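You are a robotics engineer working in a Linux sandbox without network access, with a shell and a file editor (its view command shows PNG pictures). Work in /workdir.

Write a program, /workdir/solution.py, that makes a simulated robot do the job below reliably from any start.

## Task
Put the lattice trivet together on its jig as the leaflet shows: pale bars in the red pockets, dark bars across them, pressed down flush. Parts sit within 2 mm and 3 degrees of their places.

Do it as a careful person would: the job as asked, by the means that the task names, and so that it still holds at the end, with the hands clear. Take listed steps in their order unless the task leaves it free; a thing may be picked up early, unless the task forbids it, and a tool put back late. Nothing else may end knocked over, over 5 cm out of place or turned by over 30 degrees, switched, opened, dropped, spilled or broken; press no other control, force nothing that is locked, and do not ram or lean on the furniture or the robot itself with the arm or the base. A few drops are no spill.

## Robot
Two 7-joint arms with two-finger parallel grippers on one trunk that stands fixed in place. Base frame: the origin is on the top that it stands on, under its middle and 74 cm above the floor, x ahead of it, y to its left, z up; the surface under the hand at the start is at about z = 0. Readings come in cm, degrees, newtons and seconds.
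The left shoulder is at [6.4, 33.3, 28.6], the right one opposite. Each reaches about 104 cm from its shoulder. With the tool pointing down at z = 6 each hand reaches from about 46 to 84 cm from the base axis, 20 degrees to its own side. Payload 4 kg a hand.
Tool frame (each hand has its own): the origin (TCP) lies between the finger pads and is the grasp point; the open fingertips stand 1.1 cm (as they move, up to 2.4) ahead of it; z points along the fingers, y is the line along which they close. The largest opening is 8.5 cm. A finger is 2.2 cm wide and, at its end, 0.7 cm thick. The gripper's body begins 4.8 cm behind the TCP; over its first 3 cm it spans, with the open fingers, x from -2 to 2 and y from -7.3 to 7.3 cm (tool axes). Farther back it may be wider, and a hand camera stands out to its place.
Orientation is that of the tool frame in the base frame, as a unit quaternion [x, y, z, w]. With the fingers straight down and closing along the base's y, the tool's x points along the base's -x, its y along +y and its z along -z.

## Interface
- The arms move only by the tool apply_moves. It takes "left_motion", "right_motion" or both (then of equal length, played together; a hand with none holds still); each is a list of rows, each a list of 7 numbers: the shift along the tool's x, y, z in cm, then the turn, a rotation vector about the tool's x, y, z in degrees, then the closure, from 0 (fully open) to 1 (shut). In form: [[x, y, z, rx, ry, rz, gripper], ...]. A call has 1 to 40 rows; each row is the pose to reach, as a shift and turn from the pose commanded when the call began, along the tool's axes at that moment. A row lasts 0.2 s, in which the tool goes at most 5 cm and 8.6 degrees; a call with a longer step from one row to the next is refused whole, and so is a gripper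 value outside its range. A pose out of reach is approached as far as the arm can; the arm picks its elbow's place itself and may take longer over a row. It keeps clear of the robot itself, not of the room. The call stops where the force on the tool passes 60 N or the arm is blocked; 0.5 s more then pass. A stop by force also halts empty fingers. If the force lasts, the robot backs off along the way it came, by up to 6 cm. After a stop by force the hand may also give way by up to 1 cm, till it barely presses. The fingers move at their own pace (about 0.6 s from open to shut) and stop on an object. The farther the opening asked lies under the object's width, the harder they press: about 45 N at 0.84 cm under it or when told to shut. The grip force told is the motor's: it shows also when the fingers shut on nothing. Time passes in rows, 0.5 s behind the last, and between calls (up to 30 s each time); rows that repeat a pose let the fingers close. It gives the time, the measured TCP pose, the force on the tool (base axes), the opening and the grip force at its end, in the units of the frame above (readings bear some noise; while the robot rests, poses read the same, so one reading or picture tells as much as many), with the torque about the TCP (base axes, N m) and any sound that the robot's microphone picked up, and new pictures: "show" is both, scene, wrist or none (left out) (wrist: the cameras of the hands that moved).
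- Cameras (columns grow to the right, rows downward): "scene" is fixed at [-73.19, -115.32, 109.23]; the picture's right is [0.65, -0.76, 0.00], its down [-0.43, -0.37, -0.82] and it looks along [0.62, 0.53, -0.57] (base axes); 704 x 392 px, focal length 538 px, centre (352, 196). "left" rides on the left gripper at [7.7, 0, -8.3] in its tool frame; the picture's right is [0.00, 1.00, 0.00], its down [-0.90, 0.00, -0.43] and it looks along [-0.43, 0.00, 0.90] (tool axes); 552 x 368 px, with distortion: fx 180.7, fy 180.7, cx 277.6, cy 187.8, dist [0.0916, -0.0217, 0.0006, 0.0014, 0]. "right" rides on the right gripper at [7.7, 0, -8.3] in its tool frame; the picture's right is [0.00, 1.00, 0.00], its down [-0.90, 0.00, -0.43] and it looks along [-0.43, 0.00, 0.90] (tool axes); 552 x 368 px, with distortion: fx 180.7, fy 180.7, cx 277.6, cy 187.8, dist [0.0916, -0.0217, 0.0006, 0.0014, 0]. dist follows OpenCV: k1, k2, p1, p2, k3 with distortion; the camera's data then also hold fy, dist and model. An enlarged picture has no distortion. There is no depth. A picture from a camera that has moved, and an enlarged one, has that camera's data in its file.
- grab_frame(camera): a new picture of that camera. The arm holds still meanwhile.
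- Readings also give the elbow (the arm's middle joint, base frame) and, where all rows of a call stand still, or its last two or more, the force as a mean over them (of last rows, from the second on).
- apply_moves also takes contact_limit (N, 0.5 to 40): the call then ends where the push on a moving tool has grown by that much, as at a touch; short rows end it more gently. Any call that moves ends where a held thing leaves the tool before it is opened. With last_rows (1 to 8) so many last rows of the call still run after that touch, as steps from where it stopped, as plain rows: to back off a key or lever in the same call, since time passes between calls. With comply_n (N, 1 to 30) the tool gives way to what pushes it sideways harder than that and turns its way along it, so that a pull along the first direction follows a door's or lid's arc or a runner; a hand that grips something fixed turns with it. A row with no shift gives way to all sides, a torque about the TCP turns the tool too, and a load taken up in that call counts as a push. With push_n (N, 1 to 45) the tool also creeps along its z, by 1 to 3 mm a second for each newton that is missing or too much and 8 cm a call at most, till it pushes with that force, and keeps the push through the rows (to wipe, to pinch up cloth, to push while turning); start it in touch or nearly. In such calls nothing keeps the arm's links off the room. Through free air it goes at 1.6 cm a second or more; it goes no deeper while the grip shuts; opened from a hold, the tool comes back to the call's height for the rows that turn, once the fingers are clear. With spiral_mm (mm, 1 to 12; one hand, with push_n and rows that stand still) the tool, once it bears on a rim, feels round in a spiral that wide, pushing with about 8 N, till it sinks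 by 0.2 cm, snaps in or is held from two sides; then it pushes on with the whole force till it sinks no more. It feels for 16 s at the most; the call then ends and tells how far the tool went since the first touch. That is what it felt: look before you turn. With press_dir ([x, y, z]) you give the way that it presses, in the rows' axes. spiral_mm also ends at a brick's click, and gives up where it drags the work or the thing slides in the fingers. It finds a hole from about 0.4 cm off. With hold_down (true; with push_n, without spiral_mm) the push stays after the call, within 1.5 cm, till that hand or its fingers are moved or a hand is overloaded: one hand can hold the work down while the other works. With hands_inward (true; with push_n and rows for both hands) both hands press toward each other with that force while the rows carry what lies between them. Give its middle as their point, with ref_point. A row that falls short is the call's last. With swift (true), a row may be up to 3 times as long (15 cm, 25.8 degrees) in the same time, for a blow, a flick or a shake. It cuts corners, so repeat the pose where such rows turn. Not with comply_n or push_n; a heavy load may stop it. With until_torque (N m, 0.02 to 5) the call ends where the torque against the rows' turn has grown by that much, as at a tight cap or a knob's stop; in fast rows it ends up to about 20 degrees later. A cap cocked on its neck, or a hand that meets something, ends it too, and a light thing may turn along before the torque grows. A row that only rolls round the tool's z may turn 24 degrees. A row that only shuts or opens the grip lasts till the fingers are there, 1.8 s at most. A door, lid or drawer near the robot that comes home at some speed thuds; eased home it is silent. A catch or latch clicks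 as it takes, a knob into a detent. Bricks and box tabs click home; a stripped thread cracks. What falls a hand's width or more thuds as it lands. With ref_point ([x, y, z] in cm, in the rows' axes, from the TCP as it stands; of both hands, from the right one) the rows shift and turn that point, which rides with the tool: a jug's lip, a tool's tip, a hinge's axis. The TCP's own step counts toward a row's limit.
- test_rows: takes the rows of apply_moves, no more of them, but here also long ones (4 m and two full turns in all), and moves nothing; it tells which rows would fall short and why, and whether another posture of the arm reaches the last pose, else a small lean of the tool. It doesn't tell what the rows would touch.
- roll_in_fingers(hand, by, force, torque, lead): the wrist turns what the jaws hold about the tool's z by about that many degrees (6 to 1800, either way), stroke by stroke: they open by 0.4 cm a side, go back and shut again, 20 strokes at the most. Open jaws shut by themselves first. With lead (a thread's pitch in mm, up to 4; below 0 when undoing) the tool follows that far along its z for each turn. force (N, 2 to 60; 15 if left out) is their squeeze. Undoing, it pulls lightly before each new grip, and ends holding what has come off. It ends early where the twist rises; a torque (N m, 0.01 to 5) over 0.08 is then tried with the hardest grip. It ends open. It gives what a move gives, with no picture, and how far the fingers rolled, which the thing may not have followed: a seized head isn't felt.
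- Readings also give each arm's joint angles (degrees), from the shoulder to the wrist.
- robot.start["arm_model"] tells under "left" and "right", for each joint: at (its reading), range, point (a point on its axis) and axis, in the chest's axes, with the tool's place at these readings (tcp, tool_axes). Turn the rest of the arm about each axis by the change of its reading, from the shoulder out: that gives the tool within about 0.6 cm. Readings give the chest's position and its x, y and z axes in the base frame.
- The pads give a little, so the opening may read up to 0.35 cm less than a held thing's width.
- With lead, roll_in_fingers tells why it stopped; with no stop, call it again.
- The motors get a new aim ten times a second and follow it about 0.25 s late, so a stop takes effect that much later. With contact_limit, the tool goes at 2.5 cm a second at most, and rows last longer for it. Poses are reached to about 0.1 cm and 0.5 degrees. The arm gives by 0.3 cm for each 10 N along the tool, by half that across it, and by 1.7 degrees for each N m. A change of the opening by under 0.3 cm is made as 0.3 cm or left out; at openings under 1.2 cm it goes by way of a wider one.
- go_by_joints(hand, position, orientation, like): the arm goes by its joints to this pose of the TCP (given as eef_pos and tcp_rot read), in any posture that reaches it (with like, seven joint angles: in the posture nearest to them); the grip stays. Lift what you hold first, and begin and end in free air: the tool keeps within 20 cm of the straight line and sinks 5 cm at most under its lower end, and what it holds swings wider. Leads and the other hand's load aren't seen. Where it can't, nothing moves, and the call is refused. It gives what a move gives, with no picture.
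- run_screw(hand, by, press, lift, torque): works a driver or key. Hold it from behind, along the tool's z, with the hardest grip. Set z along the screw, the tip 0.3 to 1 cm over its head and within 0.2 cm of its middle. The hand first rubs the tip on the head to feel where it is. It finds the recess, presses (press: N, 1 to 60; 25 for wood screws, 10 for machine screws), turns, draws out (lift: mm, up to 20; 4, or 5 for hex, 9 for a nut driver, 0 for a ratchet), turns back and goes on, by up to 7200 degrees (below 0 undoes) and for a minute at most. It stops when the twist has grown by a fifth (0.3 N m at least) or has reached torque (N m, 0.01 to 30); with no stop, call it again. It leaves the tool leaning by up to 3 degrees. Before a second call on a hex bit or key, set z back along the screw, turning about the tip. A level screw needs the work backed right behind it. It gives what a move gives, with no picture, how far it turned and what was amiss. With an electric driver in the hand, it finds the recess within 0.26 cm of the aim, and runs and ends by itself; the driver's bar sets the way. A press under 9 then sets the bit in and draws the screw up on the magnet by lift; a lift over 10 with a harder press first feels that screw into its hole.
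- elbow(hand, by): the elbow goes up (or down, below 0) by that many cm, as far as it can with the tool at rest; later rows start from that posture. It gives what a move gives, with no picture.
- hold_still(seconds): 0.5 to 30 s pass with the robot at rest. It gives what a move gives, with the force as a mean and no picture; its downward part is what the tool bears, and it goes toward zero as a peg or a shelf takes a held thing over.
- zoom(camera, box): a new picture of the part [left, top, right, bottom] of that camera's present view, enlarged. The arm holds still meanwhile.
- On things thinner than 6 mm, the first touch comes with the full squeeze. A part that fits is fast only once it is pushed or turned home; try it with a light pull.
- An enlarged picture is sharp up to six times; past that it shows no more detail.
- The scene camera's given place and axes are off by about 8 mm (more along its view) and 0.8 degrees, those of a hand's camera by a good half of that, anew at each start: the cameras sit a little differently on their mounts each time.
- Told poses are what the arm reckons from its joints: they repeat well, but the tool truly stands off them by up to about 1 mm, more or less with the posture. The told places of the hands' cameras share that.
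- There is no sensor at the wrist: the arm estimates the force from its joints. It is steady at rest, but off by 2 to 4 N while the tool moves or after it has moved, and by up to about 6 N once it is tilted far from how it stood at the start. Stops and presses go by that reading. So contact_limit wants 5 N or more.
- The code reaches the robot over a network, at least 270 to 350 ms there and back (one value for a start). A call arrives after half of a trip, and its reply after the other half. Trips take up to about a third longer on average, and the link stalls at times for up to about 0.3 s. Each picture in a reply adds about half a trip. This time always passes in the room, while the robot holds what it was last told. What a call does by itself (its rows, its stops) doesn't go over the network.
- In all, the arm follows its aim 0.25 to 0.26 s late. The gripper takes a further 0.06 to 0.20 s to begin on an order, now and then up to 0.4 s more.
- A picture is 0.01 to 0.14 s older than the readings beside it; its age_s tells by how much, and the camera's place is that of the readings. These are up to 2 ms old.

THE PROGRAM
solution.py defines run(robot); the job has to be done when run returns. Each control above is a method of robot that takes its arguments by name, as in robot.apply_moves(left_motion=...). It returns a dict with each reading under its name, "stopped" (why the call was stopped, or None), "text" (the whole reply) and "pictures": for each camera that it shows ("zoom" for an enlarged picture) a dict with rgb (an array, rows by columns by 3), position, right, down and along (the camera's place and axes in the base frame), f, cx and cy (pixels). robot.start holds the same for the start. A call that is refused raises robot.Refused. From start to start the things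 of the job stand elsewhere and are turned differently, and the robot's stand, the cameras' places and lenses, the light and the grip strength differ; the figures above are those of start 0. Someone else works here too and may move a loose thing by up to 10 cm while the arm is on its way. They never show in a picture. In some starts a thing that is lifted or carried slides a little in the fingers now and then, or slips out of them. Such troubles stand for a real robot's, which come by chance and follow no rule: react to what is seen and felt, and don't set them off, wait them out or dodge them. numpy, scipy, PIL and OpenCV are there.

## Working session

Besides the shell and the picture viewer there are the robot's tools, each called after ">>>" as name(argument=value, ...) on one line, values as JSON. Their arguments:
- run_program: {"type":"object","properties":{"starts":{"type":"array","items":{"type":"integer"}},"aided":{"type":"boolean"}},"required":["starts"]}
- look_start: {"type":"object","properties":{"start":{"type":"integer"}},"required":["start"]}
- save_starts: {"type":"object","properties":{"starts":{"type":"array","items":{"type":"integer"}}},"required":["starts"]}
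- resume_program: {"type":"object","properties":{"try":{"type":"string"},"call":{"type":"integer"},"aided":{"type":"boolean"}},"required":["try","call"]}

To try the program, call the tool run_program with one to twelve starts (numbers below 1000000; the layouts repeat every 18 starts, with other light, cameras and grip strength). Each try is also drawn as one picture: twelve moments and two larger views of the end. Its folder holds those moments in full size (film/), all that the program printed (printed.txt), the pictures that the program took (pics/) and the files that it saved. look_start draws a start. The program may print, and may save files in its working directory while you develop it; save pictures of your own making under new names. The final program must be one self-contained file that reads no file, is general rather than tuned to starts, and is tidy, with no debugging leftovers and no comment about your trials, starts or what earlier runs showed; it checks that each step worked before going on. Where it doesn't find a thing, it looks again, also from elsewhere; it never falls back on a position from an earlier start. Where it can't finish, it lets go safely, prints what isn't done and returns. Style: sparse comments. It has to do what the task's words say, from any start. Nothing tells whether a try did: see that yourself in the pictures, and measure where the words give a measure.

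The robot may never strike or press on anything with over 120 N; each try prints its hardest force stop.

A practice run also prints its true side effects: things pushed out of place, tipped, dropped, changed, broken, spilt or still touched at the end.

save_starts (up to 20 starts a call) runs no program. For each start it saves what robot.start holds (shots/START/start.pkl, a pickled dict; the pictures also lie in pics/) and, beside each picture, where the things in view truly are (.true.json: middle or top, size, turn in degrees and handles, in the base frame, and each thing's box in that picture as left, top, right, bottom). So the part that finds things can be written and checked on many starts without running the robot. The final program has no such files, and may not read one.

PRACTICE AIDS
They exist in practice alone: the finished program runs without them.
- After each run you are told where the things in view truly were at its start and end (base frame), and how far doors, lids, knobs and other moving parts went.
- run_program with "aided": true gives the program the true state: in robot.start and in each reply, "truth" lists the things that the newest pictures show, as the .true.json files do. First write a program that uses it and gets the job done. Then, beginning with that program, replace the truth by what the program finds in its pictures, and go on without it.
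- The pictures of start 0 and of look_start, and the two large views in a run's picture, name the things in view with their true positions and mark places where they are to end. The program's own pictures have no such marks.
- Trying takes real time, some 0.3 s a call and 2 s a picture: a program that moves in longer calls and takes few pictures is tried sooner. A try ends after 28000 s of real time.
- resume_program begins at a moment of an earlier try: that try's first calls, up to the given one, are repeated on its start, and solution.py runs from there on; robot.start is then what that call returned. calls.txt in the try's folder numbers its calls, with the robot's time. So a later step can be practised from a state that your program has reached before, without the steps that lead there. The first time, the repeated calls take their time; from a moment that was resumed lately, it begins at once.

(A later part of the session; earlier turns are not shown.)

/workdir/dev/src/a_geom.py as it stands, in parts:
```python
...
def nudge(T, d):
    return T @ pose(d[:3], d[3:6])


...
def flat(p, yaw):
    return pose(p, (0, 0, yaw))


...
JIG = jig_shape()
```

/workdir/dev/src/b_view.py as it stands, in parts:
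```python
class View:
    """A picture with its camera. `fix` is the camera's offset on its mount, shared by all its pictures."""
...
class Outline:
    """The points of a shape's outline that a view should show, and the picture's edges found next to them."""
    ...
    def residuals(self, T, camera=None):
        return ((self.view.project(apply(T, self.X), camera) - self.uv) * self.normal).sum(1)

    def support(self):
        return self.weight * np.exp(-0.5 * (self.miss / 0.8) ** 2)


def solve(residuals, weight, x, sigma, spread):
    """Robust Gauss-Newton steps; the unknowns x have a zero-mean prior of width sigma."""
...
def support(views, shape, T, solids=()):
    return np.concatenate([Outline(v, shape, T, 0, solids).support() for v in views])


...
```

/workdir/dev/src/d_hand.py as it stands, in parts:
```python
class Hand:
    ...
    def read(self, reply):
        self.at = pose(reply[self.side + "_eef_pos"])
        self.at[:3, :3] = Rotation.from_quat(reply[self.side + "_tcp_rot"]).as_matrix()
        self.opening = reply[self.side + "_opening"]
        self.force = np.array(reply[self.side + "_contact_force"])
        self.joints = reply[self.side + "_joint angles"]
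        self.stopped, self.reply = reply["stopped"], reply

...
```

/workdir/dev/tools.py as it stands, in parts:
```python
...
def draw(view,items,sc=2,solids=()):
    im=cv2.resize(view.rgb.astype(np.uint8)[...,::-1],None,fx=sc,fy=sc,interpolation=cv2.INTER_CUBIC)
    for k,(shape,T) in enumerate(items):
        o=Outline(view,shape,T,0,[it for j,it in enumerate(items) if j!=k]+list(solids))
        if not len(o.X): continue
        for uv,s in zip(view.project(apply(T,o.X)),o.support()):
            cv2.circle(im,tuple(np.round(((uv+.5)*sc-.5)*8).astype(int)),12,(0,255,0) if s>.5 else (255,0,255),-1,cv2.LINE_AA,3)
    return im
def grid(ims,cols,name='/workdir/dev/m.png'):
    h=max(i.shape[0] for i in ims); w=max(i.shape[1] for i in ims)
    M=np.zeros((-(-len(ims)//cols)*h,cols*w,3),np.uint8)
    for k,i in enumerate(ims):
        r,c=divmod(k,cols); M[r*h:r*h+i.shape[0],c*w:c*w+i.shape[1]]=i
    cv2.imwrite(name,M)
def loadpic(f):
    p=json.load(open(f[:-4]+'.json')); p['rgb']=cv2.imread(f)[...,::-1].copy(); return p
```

View /workdir/dev/m.png

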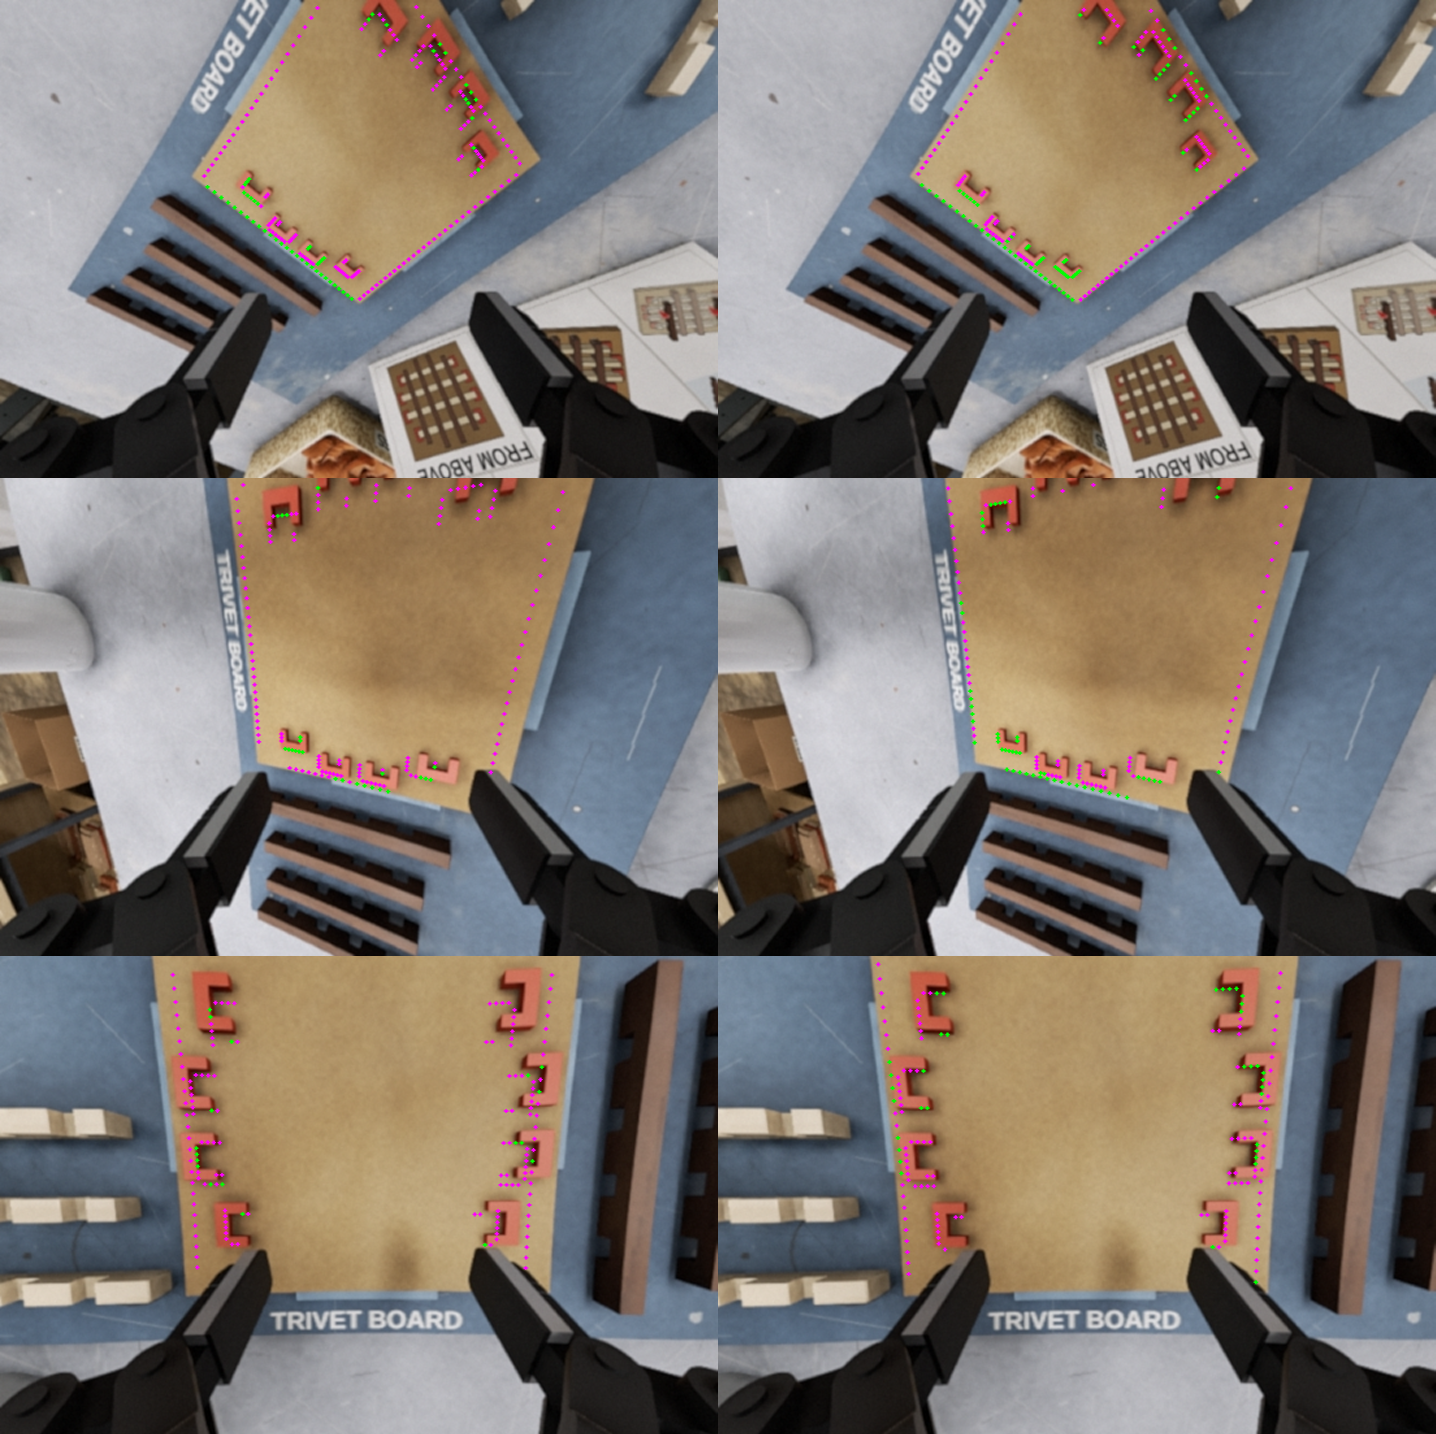

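```bash
cd /workdir; ls; ls dev dev/src runs; cat dev/src/a_geom.py; cat dev/src/b_view.py
```

```text
dev
pics
runs
shots
solution.py
start0
dev:
base.py
exp1.py
exp2.py
fit0.py
fit1.py
fit2.py
m.png
m2.png
mont.py
ov0.png
ov1.png
ov2.png
overview.py
src
t1.py
t2.py
tools.py

dev/src:
a_geom.py
b_view.py
d_hand.py

runs:
002_start1
003_start7
004_start7
005_start7
007_start7
008_start17
"""Builds the lattice trivet on its jig. Lengths are in cm, angles in degrees, poses are 4x4 matrices."""
import cv2
import numpy as np
from scipy.spatial.transform import Rotation

LONG, SHORT, WIDTH, HEIGHT, NOTCH = 20.4, 17.2, 1.4, 1.8, 1.45
ROWS = (-6.3, -2.1, 2.1, 6.3)
PLATE, RIM, BOARD = 1.6, 0.5, 1.4
TIP = 2.38
SPAN = 8.5


def pose(p=(0, 0, 0), turn=(0, 0, 0)):
    T = np.eye(4)
    T[:3, :3] = cv2.Rodrigues(np.radians(np.asarray(turn, float)))[0]
    T[:3, 3] = p
    return T


def split(T):
    return np.r_[T[:3, 3], Rotation.from_matrix(T[:3, :3]).as_rotvec(degrees=True)]


def nudge(T, d):
    return T @ pose(d[:3], d[3:6])


def inv(T):
    return np.linalg.inv(T)


def apply(T, X):
    return np.asarray(X, float) @ T[:3, :3].T + T[:3, 3]


def heading(T):
    return np.degrees(np.arctan2(T[1, 0], T[0, 0]))


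def wrap(angle):
    return (angle + 180) % 360 - 180


def flat(p, yaw):
    return pose(p, (0, 0, yaw))


def downward(p, yaw):
    return flat(p, yaw) @ pose(turn=(180, 0, 0))


def raised(T, dz):
    return pose((0, 0, dz)) @ T


MOUNT = pose((7.7, 0, -8.37)) @ pose(turn=(0, -25.53, 0)) @ pose(turn=(0, 0, 90))


class Shape:
    """Prisms given by counter-clockwise outlines: sample points on their edges, and boxes that fill them."""

    def __init__(self, boxes):
        self.boxes = np.array(boxes, float)
        self.edges = np.zeros((0, 4, 3))

    def edge(self, a, b, n1, n2, spacing):
        a, b = np.array(a, float), np.array(b, float)
        length = np.linalg.norm(b - a)
        n = max(1, round(length / spacing))
        rows = [(a + (b - a) * (k + 1) / (n + 1), (b - a) / length, n1, n2) for k in range(n)]
        self.edges = np.concatenate([self.edges, rows])


def bar_shape(length):
    """x along the bar, notches towards +z, origin in its middle."""
    x, y, z = length / 2, WIDTH / 2, HEIGHT / 2
    cuts = [-x] + [r + s * NOTCH / 2 for r in ROWS for s in (-1, 1)] + [x]
    teeth = list(zip(cuts[::2], cuts[1::2]))
    shape = Shape([[(-x, -y, -z), (x, y, 0)]] + [[(a, -y, -0.1), (b, y, z)] for a, b in teeth])
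    outline = [(-x, -z), (x, -z)]
    for a, b in teeth[::-1]:
        outline += [(b, 0)] * (b < x) + [(b, z), (a, z)] + [(a, 0)] * (a > -x)
    outline = np.array(outline, float)
    sides = np.roll(outline, -1, 0) - outline
    normals = np.c_[sides[:, 1], 0 * sides[:, 0], -sides[:, 0]] / np.linalg.norm(sides, axis=1)[:, None]
    for k, (a, d) in enumerate(zip(outline, sides)):
        for s in (-1, 1):
            shape.edge((a[0], s * y, a[1]), (a[0] + d[0], s * y, a[1] + d[1]), (0, s, 0), normals[k], 0.5)
        if a[1] != 0:
            shape.edge((a[0], -y, a[1]), (a[0], y, a[1]), normals[k - 1], normals[k], 0.3)
    return shape


def jig_shape():
    """x along the pale bars, origin in the middle of the plate's top."""
    shape = Shape([[(-11.8, -11, -PLATE), (11.8, 11, 0)]])
    outlines = [([(-11.8, -11), (11.8, -11), (11.8, 11), (-11.8, 11)], 0, 0.8)]
    for row in ROWS:
        end = slot_length(row) / 2
        tip, inner, back = end - 1.05, end + 0.05, end + 0.85
        for s in (-1, 1):
            c = [(tip, -1.4), (back, -1.4), (back, 1.4), (tip, 1.4), (tip, .75), (inner, .75), (inner, -.75), (tip, -.75)]
            outlines.append(([(s * a, row + s * b) for a, b in c], RIM, 0.45))
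            for i, j in ((0, 6), (4, 2), (5, 1)):
                corners = np.array([outlines[-1][0][i] + (0,), outlines[-1][0][j] + (RIM,)])
                shape.boxes = np.concatenate([shape.boxes, [np.sort(corners, 0)]])
    for outline, z, spacing in outlines:
        for a, b in zip(outline, outline[1:] + outline[:1]):
            normal = np.array([b[1] - a[1], a[0] - b[0], 0])
            shape.edge(a + (z,), b + (z,), (0, 0, 1), normal / np.linalg.norm(normal), spacing)
    return shape


def slot_length(row):
    return LONG if abs(row) < 4 else SHORT


BARS = {length: bar_shape(length) for length in (LONG, SHORT)}
JIG = jig_shape()


class View:
    """A picture with its camera. `fix` is the camera's offset on its mount, shared by all its pictures."""

    def __init__(self, picture, fix=None, opening=None):
        self.rgb = picture["rgb"].astype(np.float32)
        self.f, self.centre = picture["f"], np.array([picture["cx"], picture["cy"]]) - 0.5
        self.dist = picture.get("dist")
        self.told = pose(picture["position"])
        axes = np.array([picture["right"], picture["down"], picture["along"]]).T
        self.told[:3, :3] = Rotation.from_matrix(axes).as_matrix()
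        self.fix = np.zeros(6) if fix is None else fix
        self.tool = self.told @ inv(MOUNT)
        self.gripper = []
        if opening is not None:
            w = opening / 2
            boxes = [[(-1.25, w - 0.05, -3), (1.25, w + 1.1, 2.5)], [(-1.25, -w - 1.1, -3), (1.25, 0.05 - w, 2.5)],
                     [(-1.6, -7.5, -5), (1.6, 7.5, -1.7)], [(-2.4, -7.5, -9), (2.4, 7.5, -3.2)]]
            self.gripper = [(Shape(boxes), self.tool)]
        mix = np.array([[1, 1, 1], [2.4, 0, -2.4], [1.5, -3, 1.5]], np.float32) / 3
        self.opponent = cv2.transform(self.rgb, mix)

    def camera(self):
        return nudge(self.told, self.fix)

    def project(self, X, camera=None):
        C = self.camera() if camera is None else camera
        c = (X - C[:3, 3]) @ C[:3, :3]
        depth = np.maximum(c[..., 2], 1e-3)
        x, y = c[..., 0] / depth, c[..., 1] / depth
        r2 = x * x + y * y
        if self.dist is not None:
            k1, k2, p1, p2, k3 = self.dist
            k = np.where(r2 < 3, 1 + r2 * (k1 + r2 * (k2 + r2 * k3)), 3)
            r2 = np.minimum(r2, 3)
            x, y = x * k + np.clip(2 * p1 * x * y + p2 * (r2 + 2 * x * x), -1, 1), \
                y * k + np.clip(p1 * (r2 + 2 * y * y) + 2 * p2 * x * y, -1, 1)
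        return np.clip(np.stack([x, y], -1) * self.f + self.centre, -9999, 9999)

    def inside(self, uv, margin=2):
        return ((uv > margin) & (uv < np.array(self.rgb.shape[1::-1]) - 1 - margin)).all(-1)

    def hidden(self, X, solids):
        eye, out = self.camera()[:3, 3], np.zeros(len(X), bool)
        for shape, T in list(solids) + self.gripper:
            back = inv(T)
            start = apply(back, X)[:, None]
            ray = apply(back, eye) - start + 1e-9
            a, b = (shape.boxes[:, 0] + 0.01 - start) / ray, (shape.boxes[:, 1] - 0.01 - start) / ray
            enter, leave = np.minimum(a, b).max(2), np.maximum(a, b).min(2)
            out |= ((enter < leave) & (leave > 0) & (enter < 1)).any(1)
        return out


def sample(image, uv):
    shape = uv.shape[:-1]
    grid = uv.reshape(shape[0], -1, 2).astype(np.float32)
    return cv2.remap(image, grid, None, cv2.INTER_LINEAR, borderMode=cv2.BORDER_REPLICATE).reshape(shape + image.shape[2:])


class Outline:
    """The points of a shape's outline that a view should show, and the picture's edges found next to them."""

    def __init__(self, view, shape, T, reach, solids=()):
        self.view = view
        eye = apply(inv(T), view.camera()[:3, 3])
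        X, along, n1, n2 = shape.edges.transpose(1, 0, 2)
        ray = eye - X
        distance = np.linalg.norm(ray, axis=1)
        f1, f2 = (ray * n1).sum(1) / distance, (ray * n2).sum(1) / distance
        keep = (np.maximum(f1, f2) > 0.02) & (np.minimum(f1, f2) <= 0.02)
        if shape is JIG:
            keep &= f1 > f2
        keep &= view.inside(view.project(apply(T, X)), 4)
        out = np.cross(along, ray)
        out *= (np.sign((out * (n1 + n2)).sum(1)) / np.linalg.norm(out, axis=1))[:, None]
        for margin, others in ((0.04, [(shape, T)]), (0.2, solids), (-0.12, solids)):
            keep[keep] = ~view.hidden(apply(T, (X + margin * out)[keep]), others)
        self.X = X = X[keep]
        self.uv, self.normal, self.weight, self.miss = np.zeros((0, 2)), np.zeros((0, 2)), np.zeros(0), np.zeros(0)
        if not keep.any():
            return
        uv, ahead, beside = (view.project(apply(T, X + 0.02 * d)) for d in (0, along[keep], out[keep]))
        t = ahead - uv
        t /= np.linalg.norm(t, axis=1)[:, None] + 1e-9
        n = t[:, ::-1] * (1, -1)
        scale = ((beside - uv) * n).sum(1) / 0.02
        self.normal = n = n * np.sign(scale)[:, None]
        self.scale = np.abs(scale) + 1e-6
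        radius = np.maximum(reach * self.scale, 1.5)[:, None]
        s = np.arange(-np.ceil(radius.max()) - 3, np.ceil(radius.max()) + 3.1, 0.5)
        strip = uv[:, None, None] + n[:, None, None] * s[:, None, None] + t[:, None, None] * np.array([[-1.3], [0], [1.3]])
        profile = sample(view.opponent, strip).mean(2)
        change = np.linalg.norm(profile[:, 2:] - profile[:, :-2], axis=2)
        s, i = s[1:-1], np.arange(len(X))
        peaks = (change >= np.roll(change, 1, 1)) & (change >= np.roll(change, -1, 1)) & (np.abs(s) <= radius)
        merit = np.sqrt(change) * peaks * (1 - 0.5 * (s / radius) ** 2)
        k = np.clip(merit.argmax(1), 3, len(s) - 4)
        near = k[:, None] + np.arange(-3, 4)
        mass = np.maximum(change[i[:, None], near] - 0.6 * change[i, k][:, None], 0) + 1e-9
        self.miss = (mass * s[near]).sum(1) / mass.sum(1)
        self.uv = uv + n * self.miss[:, None]
        contrast = change[i, k] / (profile[i, k + 1, 0] + 60)
        self.weight = np.clip((contrast - 0.02) / 0.03, 0, 1) * (merit.max(1) > 0)

    def residuals(self, T, camera=None):
        return ((self.view.project(apply(T, self.X), camera) - self.uv) * self.normal).sum(1)

    def support(self):
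        return self.weight * np.exp(-0.5 * (self.miss / 0.8) ** 2)


def solve(residuals, weight, x, sigma, spread):
    """Robust Gauss-Newton steps; the unknowns x have a zero-mean prior of width sigma."""
    sigma = np.asarray(sigma, float)
    r = residuals(x)
    J = np.array([(residuals(x + 1e-4 * e) - r) / 1e-4 for e in np.eye(len(x))]).T
    step = np.zeros(len(x))
    for width in (3 * spread, spread, spread, spread):
        w = weight / (1 + ((r + J @ step) / width) ** 2) / max(spread, 1.0) ** 2
        step = -np.linalg.solve((J.T * w) @ J + np.diag(sigma ** -2.0), (J.T * w) @ r + x / sigma ** 2)
    return x + step


def fit(views, shape, T, sigma, reaches, solids=()):
    """Moves T, within sigma along and about its own axes, till the shape's outline lies on the pictures' edges."""
    d = np.zeros(6)
    for reach in reaches:
        found = [o for o in (Outline(v, shape, nudge(T, d), reach, solids) for v in views) if len(o.X)]
        if not found:
            break
        spread = max(0.5, 0.3 * reach * np.median(np.concatenate([o.scale for o in found])))
        d = solve(lambda x: np.concatenate([o.residuals(nudge(T, x)) for o in found]),
                  np.concatenate([o.weight for o in found]), d, sigma, spread)
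    return nudge(T, d)


def support(views, shape, T, solids=()):
    return np.concatenate([Outline(v, shape, T, 0, solids).support() for v in views])


def calibrate(views, jig):
    """Finds the camera's offset on its mount, and the jig, from views of the jig."""
    fix = views[0].fix
    x = np.r_[fix, np.zeros(6)]
    sigma = [0.4] * 3 + [0.5] * 3 + [2, 2, 0.1, 0.03, 0.03, 5]
    for reach in (0.6, 0.6, 0.4, 0.25, 0.15, 0.1, 0.1):
        found = [o for o in (Outline(v, JIG, nudge(jig, x[6:]), reach) for v in views) if len(o.X)]
        spread = max(0.5, 0.3 * reach * np.median(np.concatenate([o.scale for o in found])))
        x = solve(lambda y: np.concatenate([o.residuals(nudge(jig, y[6:]), nudge(o.view.told, y)) for o in found]),
                  np.concatenate([o.weight for o in found]) * 0.3, x, sigma, spread)
        fix[:] = x[:6]
    return nudge(jig, x[6:])
```

```bash
cd /workdir; cat dev/src/d_hand.py; cat dev/exp1.py; cat dev/tools.py; cat dev/t2.py; cat dev/mont.py
```

```text
class Hand:
    """One arm; `aim` is the pose last commanded, `at` the pose last read."""

    def __init__(self, robot, side):
        self.robot, self.side = robot, side
        self.shoulder = np.array([6.0, 33.0 if side == "left" else -33.0])
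        self.fix = np.zeros(6)
        self.read(robot.start)
        self.aim, self.gap = self.at, self.opening

    def read(self, reply):
        self.at = pose(reply[self.side + "_eef_pos"])
        self.at[:3, :3] = Rotation.from_quat(reply[self.side + "_tcp_rot"]).as_matrix()
        self.opening = reply[self.side + "_opening"]
        self.force = np.array(reply[self.side + "_contact_force"])
        self.joints = reply[self.side + "_joint angles"]
        self.stopped, self.reply = reply["stopped"], reply

    def row(self, T, gap):
        return [float(x) for x in split(inv(self.aim) @ T)] + [float(np.clip(1 - gap / SPAN, 0, 1))]

    def move(self, *path, gap=None, step=4.0, settle=1, **options):
        """Goes through the poses in straight lines. Tells whether it got there without a stop."""
        self.gap = self.gap if gap is None else gap
        poses, last = [], self.aim
        for T in path:
            d = split(inv(last) @ T)
            n = int(np.ceil(max(np.linalg.norm(d[:3]) / step, np.linalg.norm(d[3:]) / 8, 1e-9)))
            poses += [nudge(last, d * k / n) for k in range(1, n + 1)]
            last = T
        poses += [last] * settle
        while poses:
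            n = 1
            while n < min(40, len(poses)) and np.linalg.norm(split(inv(self.aim) @ poses[n])[3:]) < 170:
                n += 1
            rows = [self.row(T, self.gap) for T in poses[:n]]
            self.read(self.robot.apply_moves(**{self.side + "_motion": rows}, **options))
            self.aim, poses = poses[n - 1], poses[n:]
            if self.stopped or self.side + " hand fell short" in self.reply["text"]:
                self.aim = self.at
                return False
        return True

    def grip(self, gap):
        return self.move(self.aim, gap=gap, settle=2)

    def look(self, box=None):
        if box is None:
            picture = self.robot.grab_frame(camera=self.side)["pictures"][self.side]
        else:
            picture = self.robot.zoom(camera=self.side, box=box)["pictures"]["zoom"]
        return View(picture, self.fix, self.opening)

import pickle
np.set_printoptions(suppress=True,precision=3,linewidth=170)
def thing(o): 
    return flat(o['centre'],o['yaw'])@pose(turn=(o['tilt'],0,0))
def run(robot):
    truth=robot.start['truth']
    L,R=Hand(robot,'left'),Hand(robot,'right')
    L.move(downward(L.at[:3,3]*[1,1,0]+[0,0,45],180),downward((30,55,45),180))
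    j=[o for o in truth if o['name']=='trivet jig'][0]
    jig=flat(j['centre'][:2]+[3],j['yaw']+180); h=heading(jig)
    V=[]
    for yaw,pitch,roll,z in [(h+45,0,0,20),(h,10,20,14),(h-90,20,0,12),(h-135,0,-15,16)]:
        M=downward((0,0,0),yaw)@pose(turn=(0,pitch,0))@pose(turn=(roll,0,0))
        d=M[:3,:3]@[-.17,0,.985]; M[:3,3]=jig[:3,3]-d*(z+5)/-d[2]-M[:3,:3]@MOUNT[:3,3]
        R.move(M,gap=8.5); V.append(R.look())
    jig=calibrate(V,jig); print('jig',split(jig),R.fix)
    def state(tag): print('  ',tag,'jig-frame',split(inv(jig)@R.at@pose(turn=(180,0,0))),'F',R.force,'open',R.opening,R.stopped,[l for l in R.reply['text'].split('\n') if not l.startswith(('left','right_','chest','right joints'))])
    bars=[o for o in truth if 'bar' in o['name']]
    for name,rows in (('long maple',(2.1,-2.1)),('short maple',(6.3,-6.3)),('long walnut',(2.1,-2.1)),('short walnut',(6.3,-6.3))):
        for o,row in zip([o for o in bars if o['name'].startswith(name)],rows):
            print(name,row)
            dark='walnut' in name; shape=BARS[o['size'][0]]
            B=thing(o); yaw=o['yaw']%180
            if yaw<20: yaw+=0
            G=downward(B[:3,3]+[0,0,TIP-.5],yaw)
            R.move(raised(R.aim,max(0,13-R.aim[2,3])),raised(G,9),gap=3.4)
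            v=R.look(); B=fit([v],shape,B,[.3,.3,.03,.1,.1,2],(.5,.3,.15,.1),); print('  bar',split(B),support([v],shape,B).mean())
            G=downward(B[:3,3]+[0,0,TIP-.5],yaw+wrap(2*(heading(B)-yaw))/2)
            R.move(raised(G,2.5),settle=0); R.move(G,step=.5,contact_limit=10); R.grip(0); state('grip')
            hold=inv(G)@B
            slot=jig@(pose((row,0,.9),(0,0,-90))@pose(turn=(180,0,0)) if dark else pose((0,row,.9)))
            if wrap(2*0+heading(B)-heading(G))**2>90**2: hold=hold@pose(turn=(0,0,180))
            top=1.8 if dark else .5
            R.move(raised(G,5),raised(slot,top+1.5)@inv(hold),raised(slot,top+.25)@inv(hold),settle=2)
            for k in range(4):
                v=R.look([120,0,435,230])
                Hb=fit([v],shape,v.tool@hold,[.3,.1,.1,.5,.5,.5],(.3,.15,.1,.05)); hold=inv(v.tool)@Hb
                J=fit([v],JIG,jig,[.06,.06,.04,.1,.1,.2],(.15,.1,.05),[(shape,Hb)])
                want=raised(J@inv(jig)@slot,top+.25); e=split(inv(want)@Hb)
                print('  hold',split(hold),support([v],shape,Hb).mean().round(2),'jig',split(inv(jig)@J),'err',e)
                if max(abs(e[0]),abs(e[1])+abs(e[5])*.17)<.025: break
                R.move(R.aim@inv(v.tool)@want@inv(hold),settle=2)
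            state('hover')
            seat=raised(R.aim,-top-.25)
            R.move(raised(seat,-.3),step=.15,contact_limit=8); state('down')
            if dark:
                for k in range(2):
                    R.move(raised(seat,-.3-.3*k),step=.15,contact_limit=10+10*k); state('more')
            R.look([120,0,435,230])
            R.grip(2.6); state('open')
            R.move(raised(R.aim,6)); R.look()
import pickle,sys,json,glob,os
np.set_printoptions(suppress=True,precision=3,linewidth=170)
def draw(view,items,sc=2,solids=()):
    im=cv2.resize(view.rgb.astype(np.uint8)[...,::-1],None,fx=sc,fy=sc,interpolation=cv2.INTER_CUBIC)
    for k,(shape,T) in enumerate(items):
        o=Outline(view,shape,T,0,[it for j,it in enumerate(items) if j!=k]+list(solids))
        if not len(o.X): continue
        for uv,s in zip(view.project(apply(T,o.X)),o.support()):
            cv2.circle(im,tuple(np.round(((uv+.5)*sc-.5)*8).astype(int)),12,(0,255,0) if s>.5 else (255,0,255),-1,cv2.LINE_AA,3)
    return im
def grid(ims,cols,name='/workdir/dev/m.png'):
    h=max(i.shape[0] for i in ims); w=max(i.shape[1] for i in ims)
    M=np.zeros((-(-len(ims)//cols)*h,cols*w,3),np.uint8)
    for k,i in enumerate(ims):
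        r,c=divmod(k,cols); M[r*h:r*h+i.shape[0],c*w:c*w+i.shape[1]]=i
    cv2.imwrite(name,M)
def loadpic(f):
    p=json.load(open(f[:-4]+'.json')); p['rgb']=cv2.imread(f)[...,::-1].copy(); return p
for f in ('src/a_geom.py','src/b_view.py','tools.py'): exec(open('/workdir/dev/'+f).read())
fs=sorted(glob.glob('runs/008_start17/pics/*right.png')); print(fs)
fix=np.zeros(6); V=[View(loadpic(f),fix,8.5) for f in fs[1:5]]
print([(v.f,v.centre,v.dist) for v in V[:1]])
j0=flat((35.355,-2.828,3),135)
a=[draw(v,[(JIG,j0)],1.3) for v in V]
jig=calibrate(V,flat((35.4,-2.8,3),135)); print(split(jig),fix,support(V,JIG,jig).mean())
b=[draw(v,[(JIG,jig)],1.3) for v in V]
grid([a[0],b[0],a[1],b[1],a[2],b[2]],2)
import sys,cv2,numpy as np
out=sys.argv[1]; cols=int(sys.argv[2]); sc=float(sys.argv[3])
ims=[cv2.imread(f) for f in sys.argv[4:]]
ims=[cv2.resize(i,None,fx=sc,fy=sc,interpolation=cv2.INTER_CUBIC if sc>1 else cv2.INTER_AREA) for i in ims]
h=max(i.shape[0] for i in ims); w=max(i.shape[1] for i in ims)
rows=(len(ims)+cols-1)//cols
M=np.zeros((rows*h,cols*w,3),np.uint8)
for k,(i,f) in enumerate(zip(ims,sys.argv[4:])):
    r,c=divmod(k,cols); M[r*h:r*h+i.shape[0],c*w:c*w+i.shape[1]]=i
    cv2.putText(M,f.split('/')[-1][:-4],(c*w+4,r*h+14),0,0.5,(0,255,255),1)
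cv2.imwrite(out,M)
```

```bash
cd /workdir; ls runs/008_start17 runs/008_start17/pics | head -60; for s in 0 7 17 35 3 9; do python3 -c "
import json
p=json.load(open('shots/$s/pics/000_right.json')); print($s,{k:p[k] for k in p if k not in('position','right','down','along')})"; done; cat shots/17/pics/000_right.true.json | head -c 1500; cat runs/008_start17/pics/004_right.json
```

```text
runs/008_start17:
calls.txt
film
film.png
pics
printed.txt
solution.py

runs/008_start17/pics:
000_left.json
000_left.png
000_right.json
000_right.png
000_scene.json
000_scene.png
004_right.json
004_right.png
007_right.json
007_right.png
009_right.json
009_right.png
012_right.json
012_right.png
015_right.json
015_right.png
021_zoom.json
021_zoom.png
059_zoom.json
059_zoom.png
063_right.json
063_right.png
065_right.json
065_right.png
072_zoom.json
072_zoom.png
103_zoom.json
103_zoom.png
106_right.json
106_right.png
108_right.json
108_right.png
114_zoom.json
114_zoom.png
119_zoom.json
119_zoom.png
122_right.json
122_right.png
125_right.json
125_right.png
130_zoom.json
130_zoom.png
136_zoom.json
136_zoom.png
140_right.json
140_right.png
142_right.json
142_right.png
148_zoom.json
148_zoom.png
202_zoom.json
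0 {'f': 180.7, 'cx': 277.6, 'cy': 187.8, 'fy': 180.7, 'dist': [0.0916, -0.0217, 0.0006, 0.0014, 0], 'model': 'radial', 'age_s': 0.125}
7 {'f': 180.7, 'cx': 277.6, 'cy': 187.8, 'fy': 180.7, 'dist': [0.0916, -0.0217, 0.0006, 0.0014, 0], 'model': 'radial', 'age_s': 0.022}
17 {'f': 180.7, 'cx': 277.6, 'cy': 187.8, 'fy': 180.7, 'dist': [0.0916, -0.0217, 0.0006, 0.0014, 0], 'model': 'radial', 'age_s': 0.043}
35 {'f': 180.7, 'cx': 277.6, 'cy': 187.8, 'fy': 180.7, 'dist': [0.0916, -0.0217, 0.0006, 0.0014, 0], 'model': 'radial', 'age_s': 0.032}
3 {'f': 180.7, 'cx': 277.6, 'cy': 187.8, 'fy': 180.7, 'dist': [0.0916, -0.0217, 0.0006, 0.0014, 0], 'model': 'radial', 'age_s': 0.025}
9 {'f': 180.7, 'cx': 277.6, 'cy': 187.8, 'fy': 180.7, 'dist': [0.0916, -0.0217, 0.0006, 0.0014, 0], 'model': 'radial', 'age_s': 0.037}
{"time_s": 0.0, "things": [{"name": "short maple bar", "centre": [14.6, 10.4, 2.3], "size": [17.2, 1.4, 1.8], "yaw": -45.0, "tilt": 0, "foot_top_z": [1.4, 3.2]}, {"name": "long maple bar", "centre": [11.0, 6.7, 2.3], "size": [20.4, 1.4, 1.8], "yaw": -45.0, "tilt": 0, "foot_top_z": [1.4, 3.2]}, {"name": "long maple bar", "centre": [20.2, 24.0, 2.3], "size": [20.4, 1.4, 1.8], "yaw": 166.0, "tilt": 0, "foot_top_z": [1.4, 3.2]}, {"name": "short maple bar", "centre": [18.3, 14.1, 2.3], "size": [17.2, 1.4, 1.8], "yaw": -45.0, "tilt": 0, "foot_top_z": [1.4, 3.2]}, {"name": "short walnut bar", "centre": [49.3, -19.6, 2.3], "size": [17.2, 1.4, 1.8], "yaw": 45.0, "tilt": 180, "foot_top_z": [1.4, 3.2], "box": [268, 104, 333, 173]}, {"name": "long walnut bar", "centre": [45.6, -15.9, 2.3], "size": [20.4, 1.4, 1.8], "yaw": 45.0, "tilt": 180, "foot_top_z": [1.4, 3.2], "box": [281, 69, 361, 162]}, {"name": "long walnut bar", "centre": [56.6, -26.9, 2.3], "size": [20.4, 1.4, 1.8], "yaw": 45.0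, "tilt": 180, "foot_top_z": [1.4, 3.2], "box": [225, 140, 301, 208]}, {"name": "short walnut bar", "centre": [53.0, -23.3, 2.3], "size": [17.2, 1.4, 1.8], "yaw": 45.0, "tilt": 180, "foot_top_z": [1.4, 3.2], "box": [248, 126, 313, 189]}, {"name": "trivet leaflet", "centre": [63.4, 20.8, 13.3], "size": [42.0, 19.3, 26.5], "yaw": -59.0, "tilt": 0, "foot_top_z": [0.0, 26.5], "box": [370, 121, 567, 325]}, {"name": "trivet jig", "centre": [35.4, -2.8, 2.5], "size": [23.6, 22.0, 2.1], "yaw": -45.0, "tilt": 0, {"position": [31.03, -2.71, 27.96], "right": [0.0008, 1.0, 0.0], "down": [0.9021, -0.0007, 0.4315], "along": [0.4315, -0.0003, -0.9021], "f": 180.7, "cx": 277.6, "cy": 187.8, "fy": 180.7, "dist": [0.0916, -0.0217, 0.0006, 0.0014, 0], "model": "radial", "age_s": 0.033}
```

```bash
cd /workdir; cat > dev/t3.py <<'EOF'
for f in ('src/a_geom.py','src/b_view.py','tools.py'): exec(open('/workdir/dev/'+f).read())
fs=sorted(glob.glob('runs/008_start17/pics/*right.png'))
fix=np.zeros(6); V=[View(loadpic(f),fix,8.5) for f in fs[1:5]]
j0=flat((35.355,-2.828,3),135)
def cal(V,jig,free,reaches):
    x=np.zeros(12+4)
    sigma=[1.0]*3+[1]*3+[2,2,0.1,.03,.03,5]+[.1*free+1e-5,3*free+1e-5,3*free+1e-5,.03*free+1e-5]
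    def setv(y):
        for v in V:
            v.f=180.7*(1+y[12]); v.centre=np.array([277.1,187.3])+y[13:15]; v.dist=[0.0916+y[15], -0.0217, 0.0006, 0.0014, 0]
    for reach in reaches:
        setv(x); fix[:]=x[:6]
        found=[o for o in (Outline(v,JIG,nudge(jig,x[6:12]),reach) for v in V) if len(o.X)]
        spread=max(.5,.3*reach*np.median(np.concatenate([o.scale for o in found])))
        def res(y):
            setv(y); return np.concatenate([o.residuals(nudge(jig,y[6:12]),nudge(o.view.told,y)) for o in found])
        x=solve(res,np.concatenate([o.weight for o in found])*.3,x,sigma,spread)
    setv(x); fix[:]=x[:6]
    return nudge(jig,x[6:12]),x
for free in (0,1):
    J,x=cal(V,j0,free,(2,1.5,1.5,1,1,.6,.6,.6,.4,.4,.25,.25,.15,.1,.1))
    print(free,x,support(V,JIG,J).mean(),[support([v],JIG,J).mean().round(2) for v in V])
grid([draw(v,[(JIG,J)],1.5) for v in V],2)
EOF
python3 dev/t3.py
```

```text
0 [-0.413  0.115  1.649 -0.212  0.076  0.736  0.029 -0.068  0.072 -0.001  0.    -0.183 -0.     0.    -0.     0.   ] 0.91651101137275 [np.float64(0.9), np.float64(0.87), np.float64(0.95), np.float64(0.94)]
1 [-0.394  0.136  1.727 -0.174  0.078  0.691  0.027 -0.06   0.06   0.     0.001 -0.141 -0.005  0.172  0.103  0.001] 0.923609690402129 [np.float64(0.91), np.float64(0.88), np.float64(0.96), np.float64(0.94)]
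```

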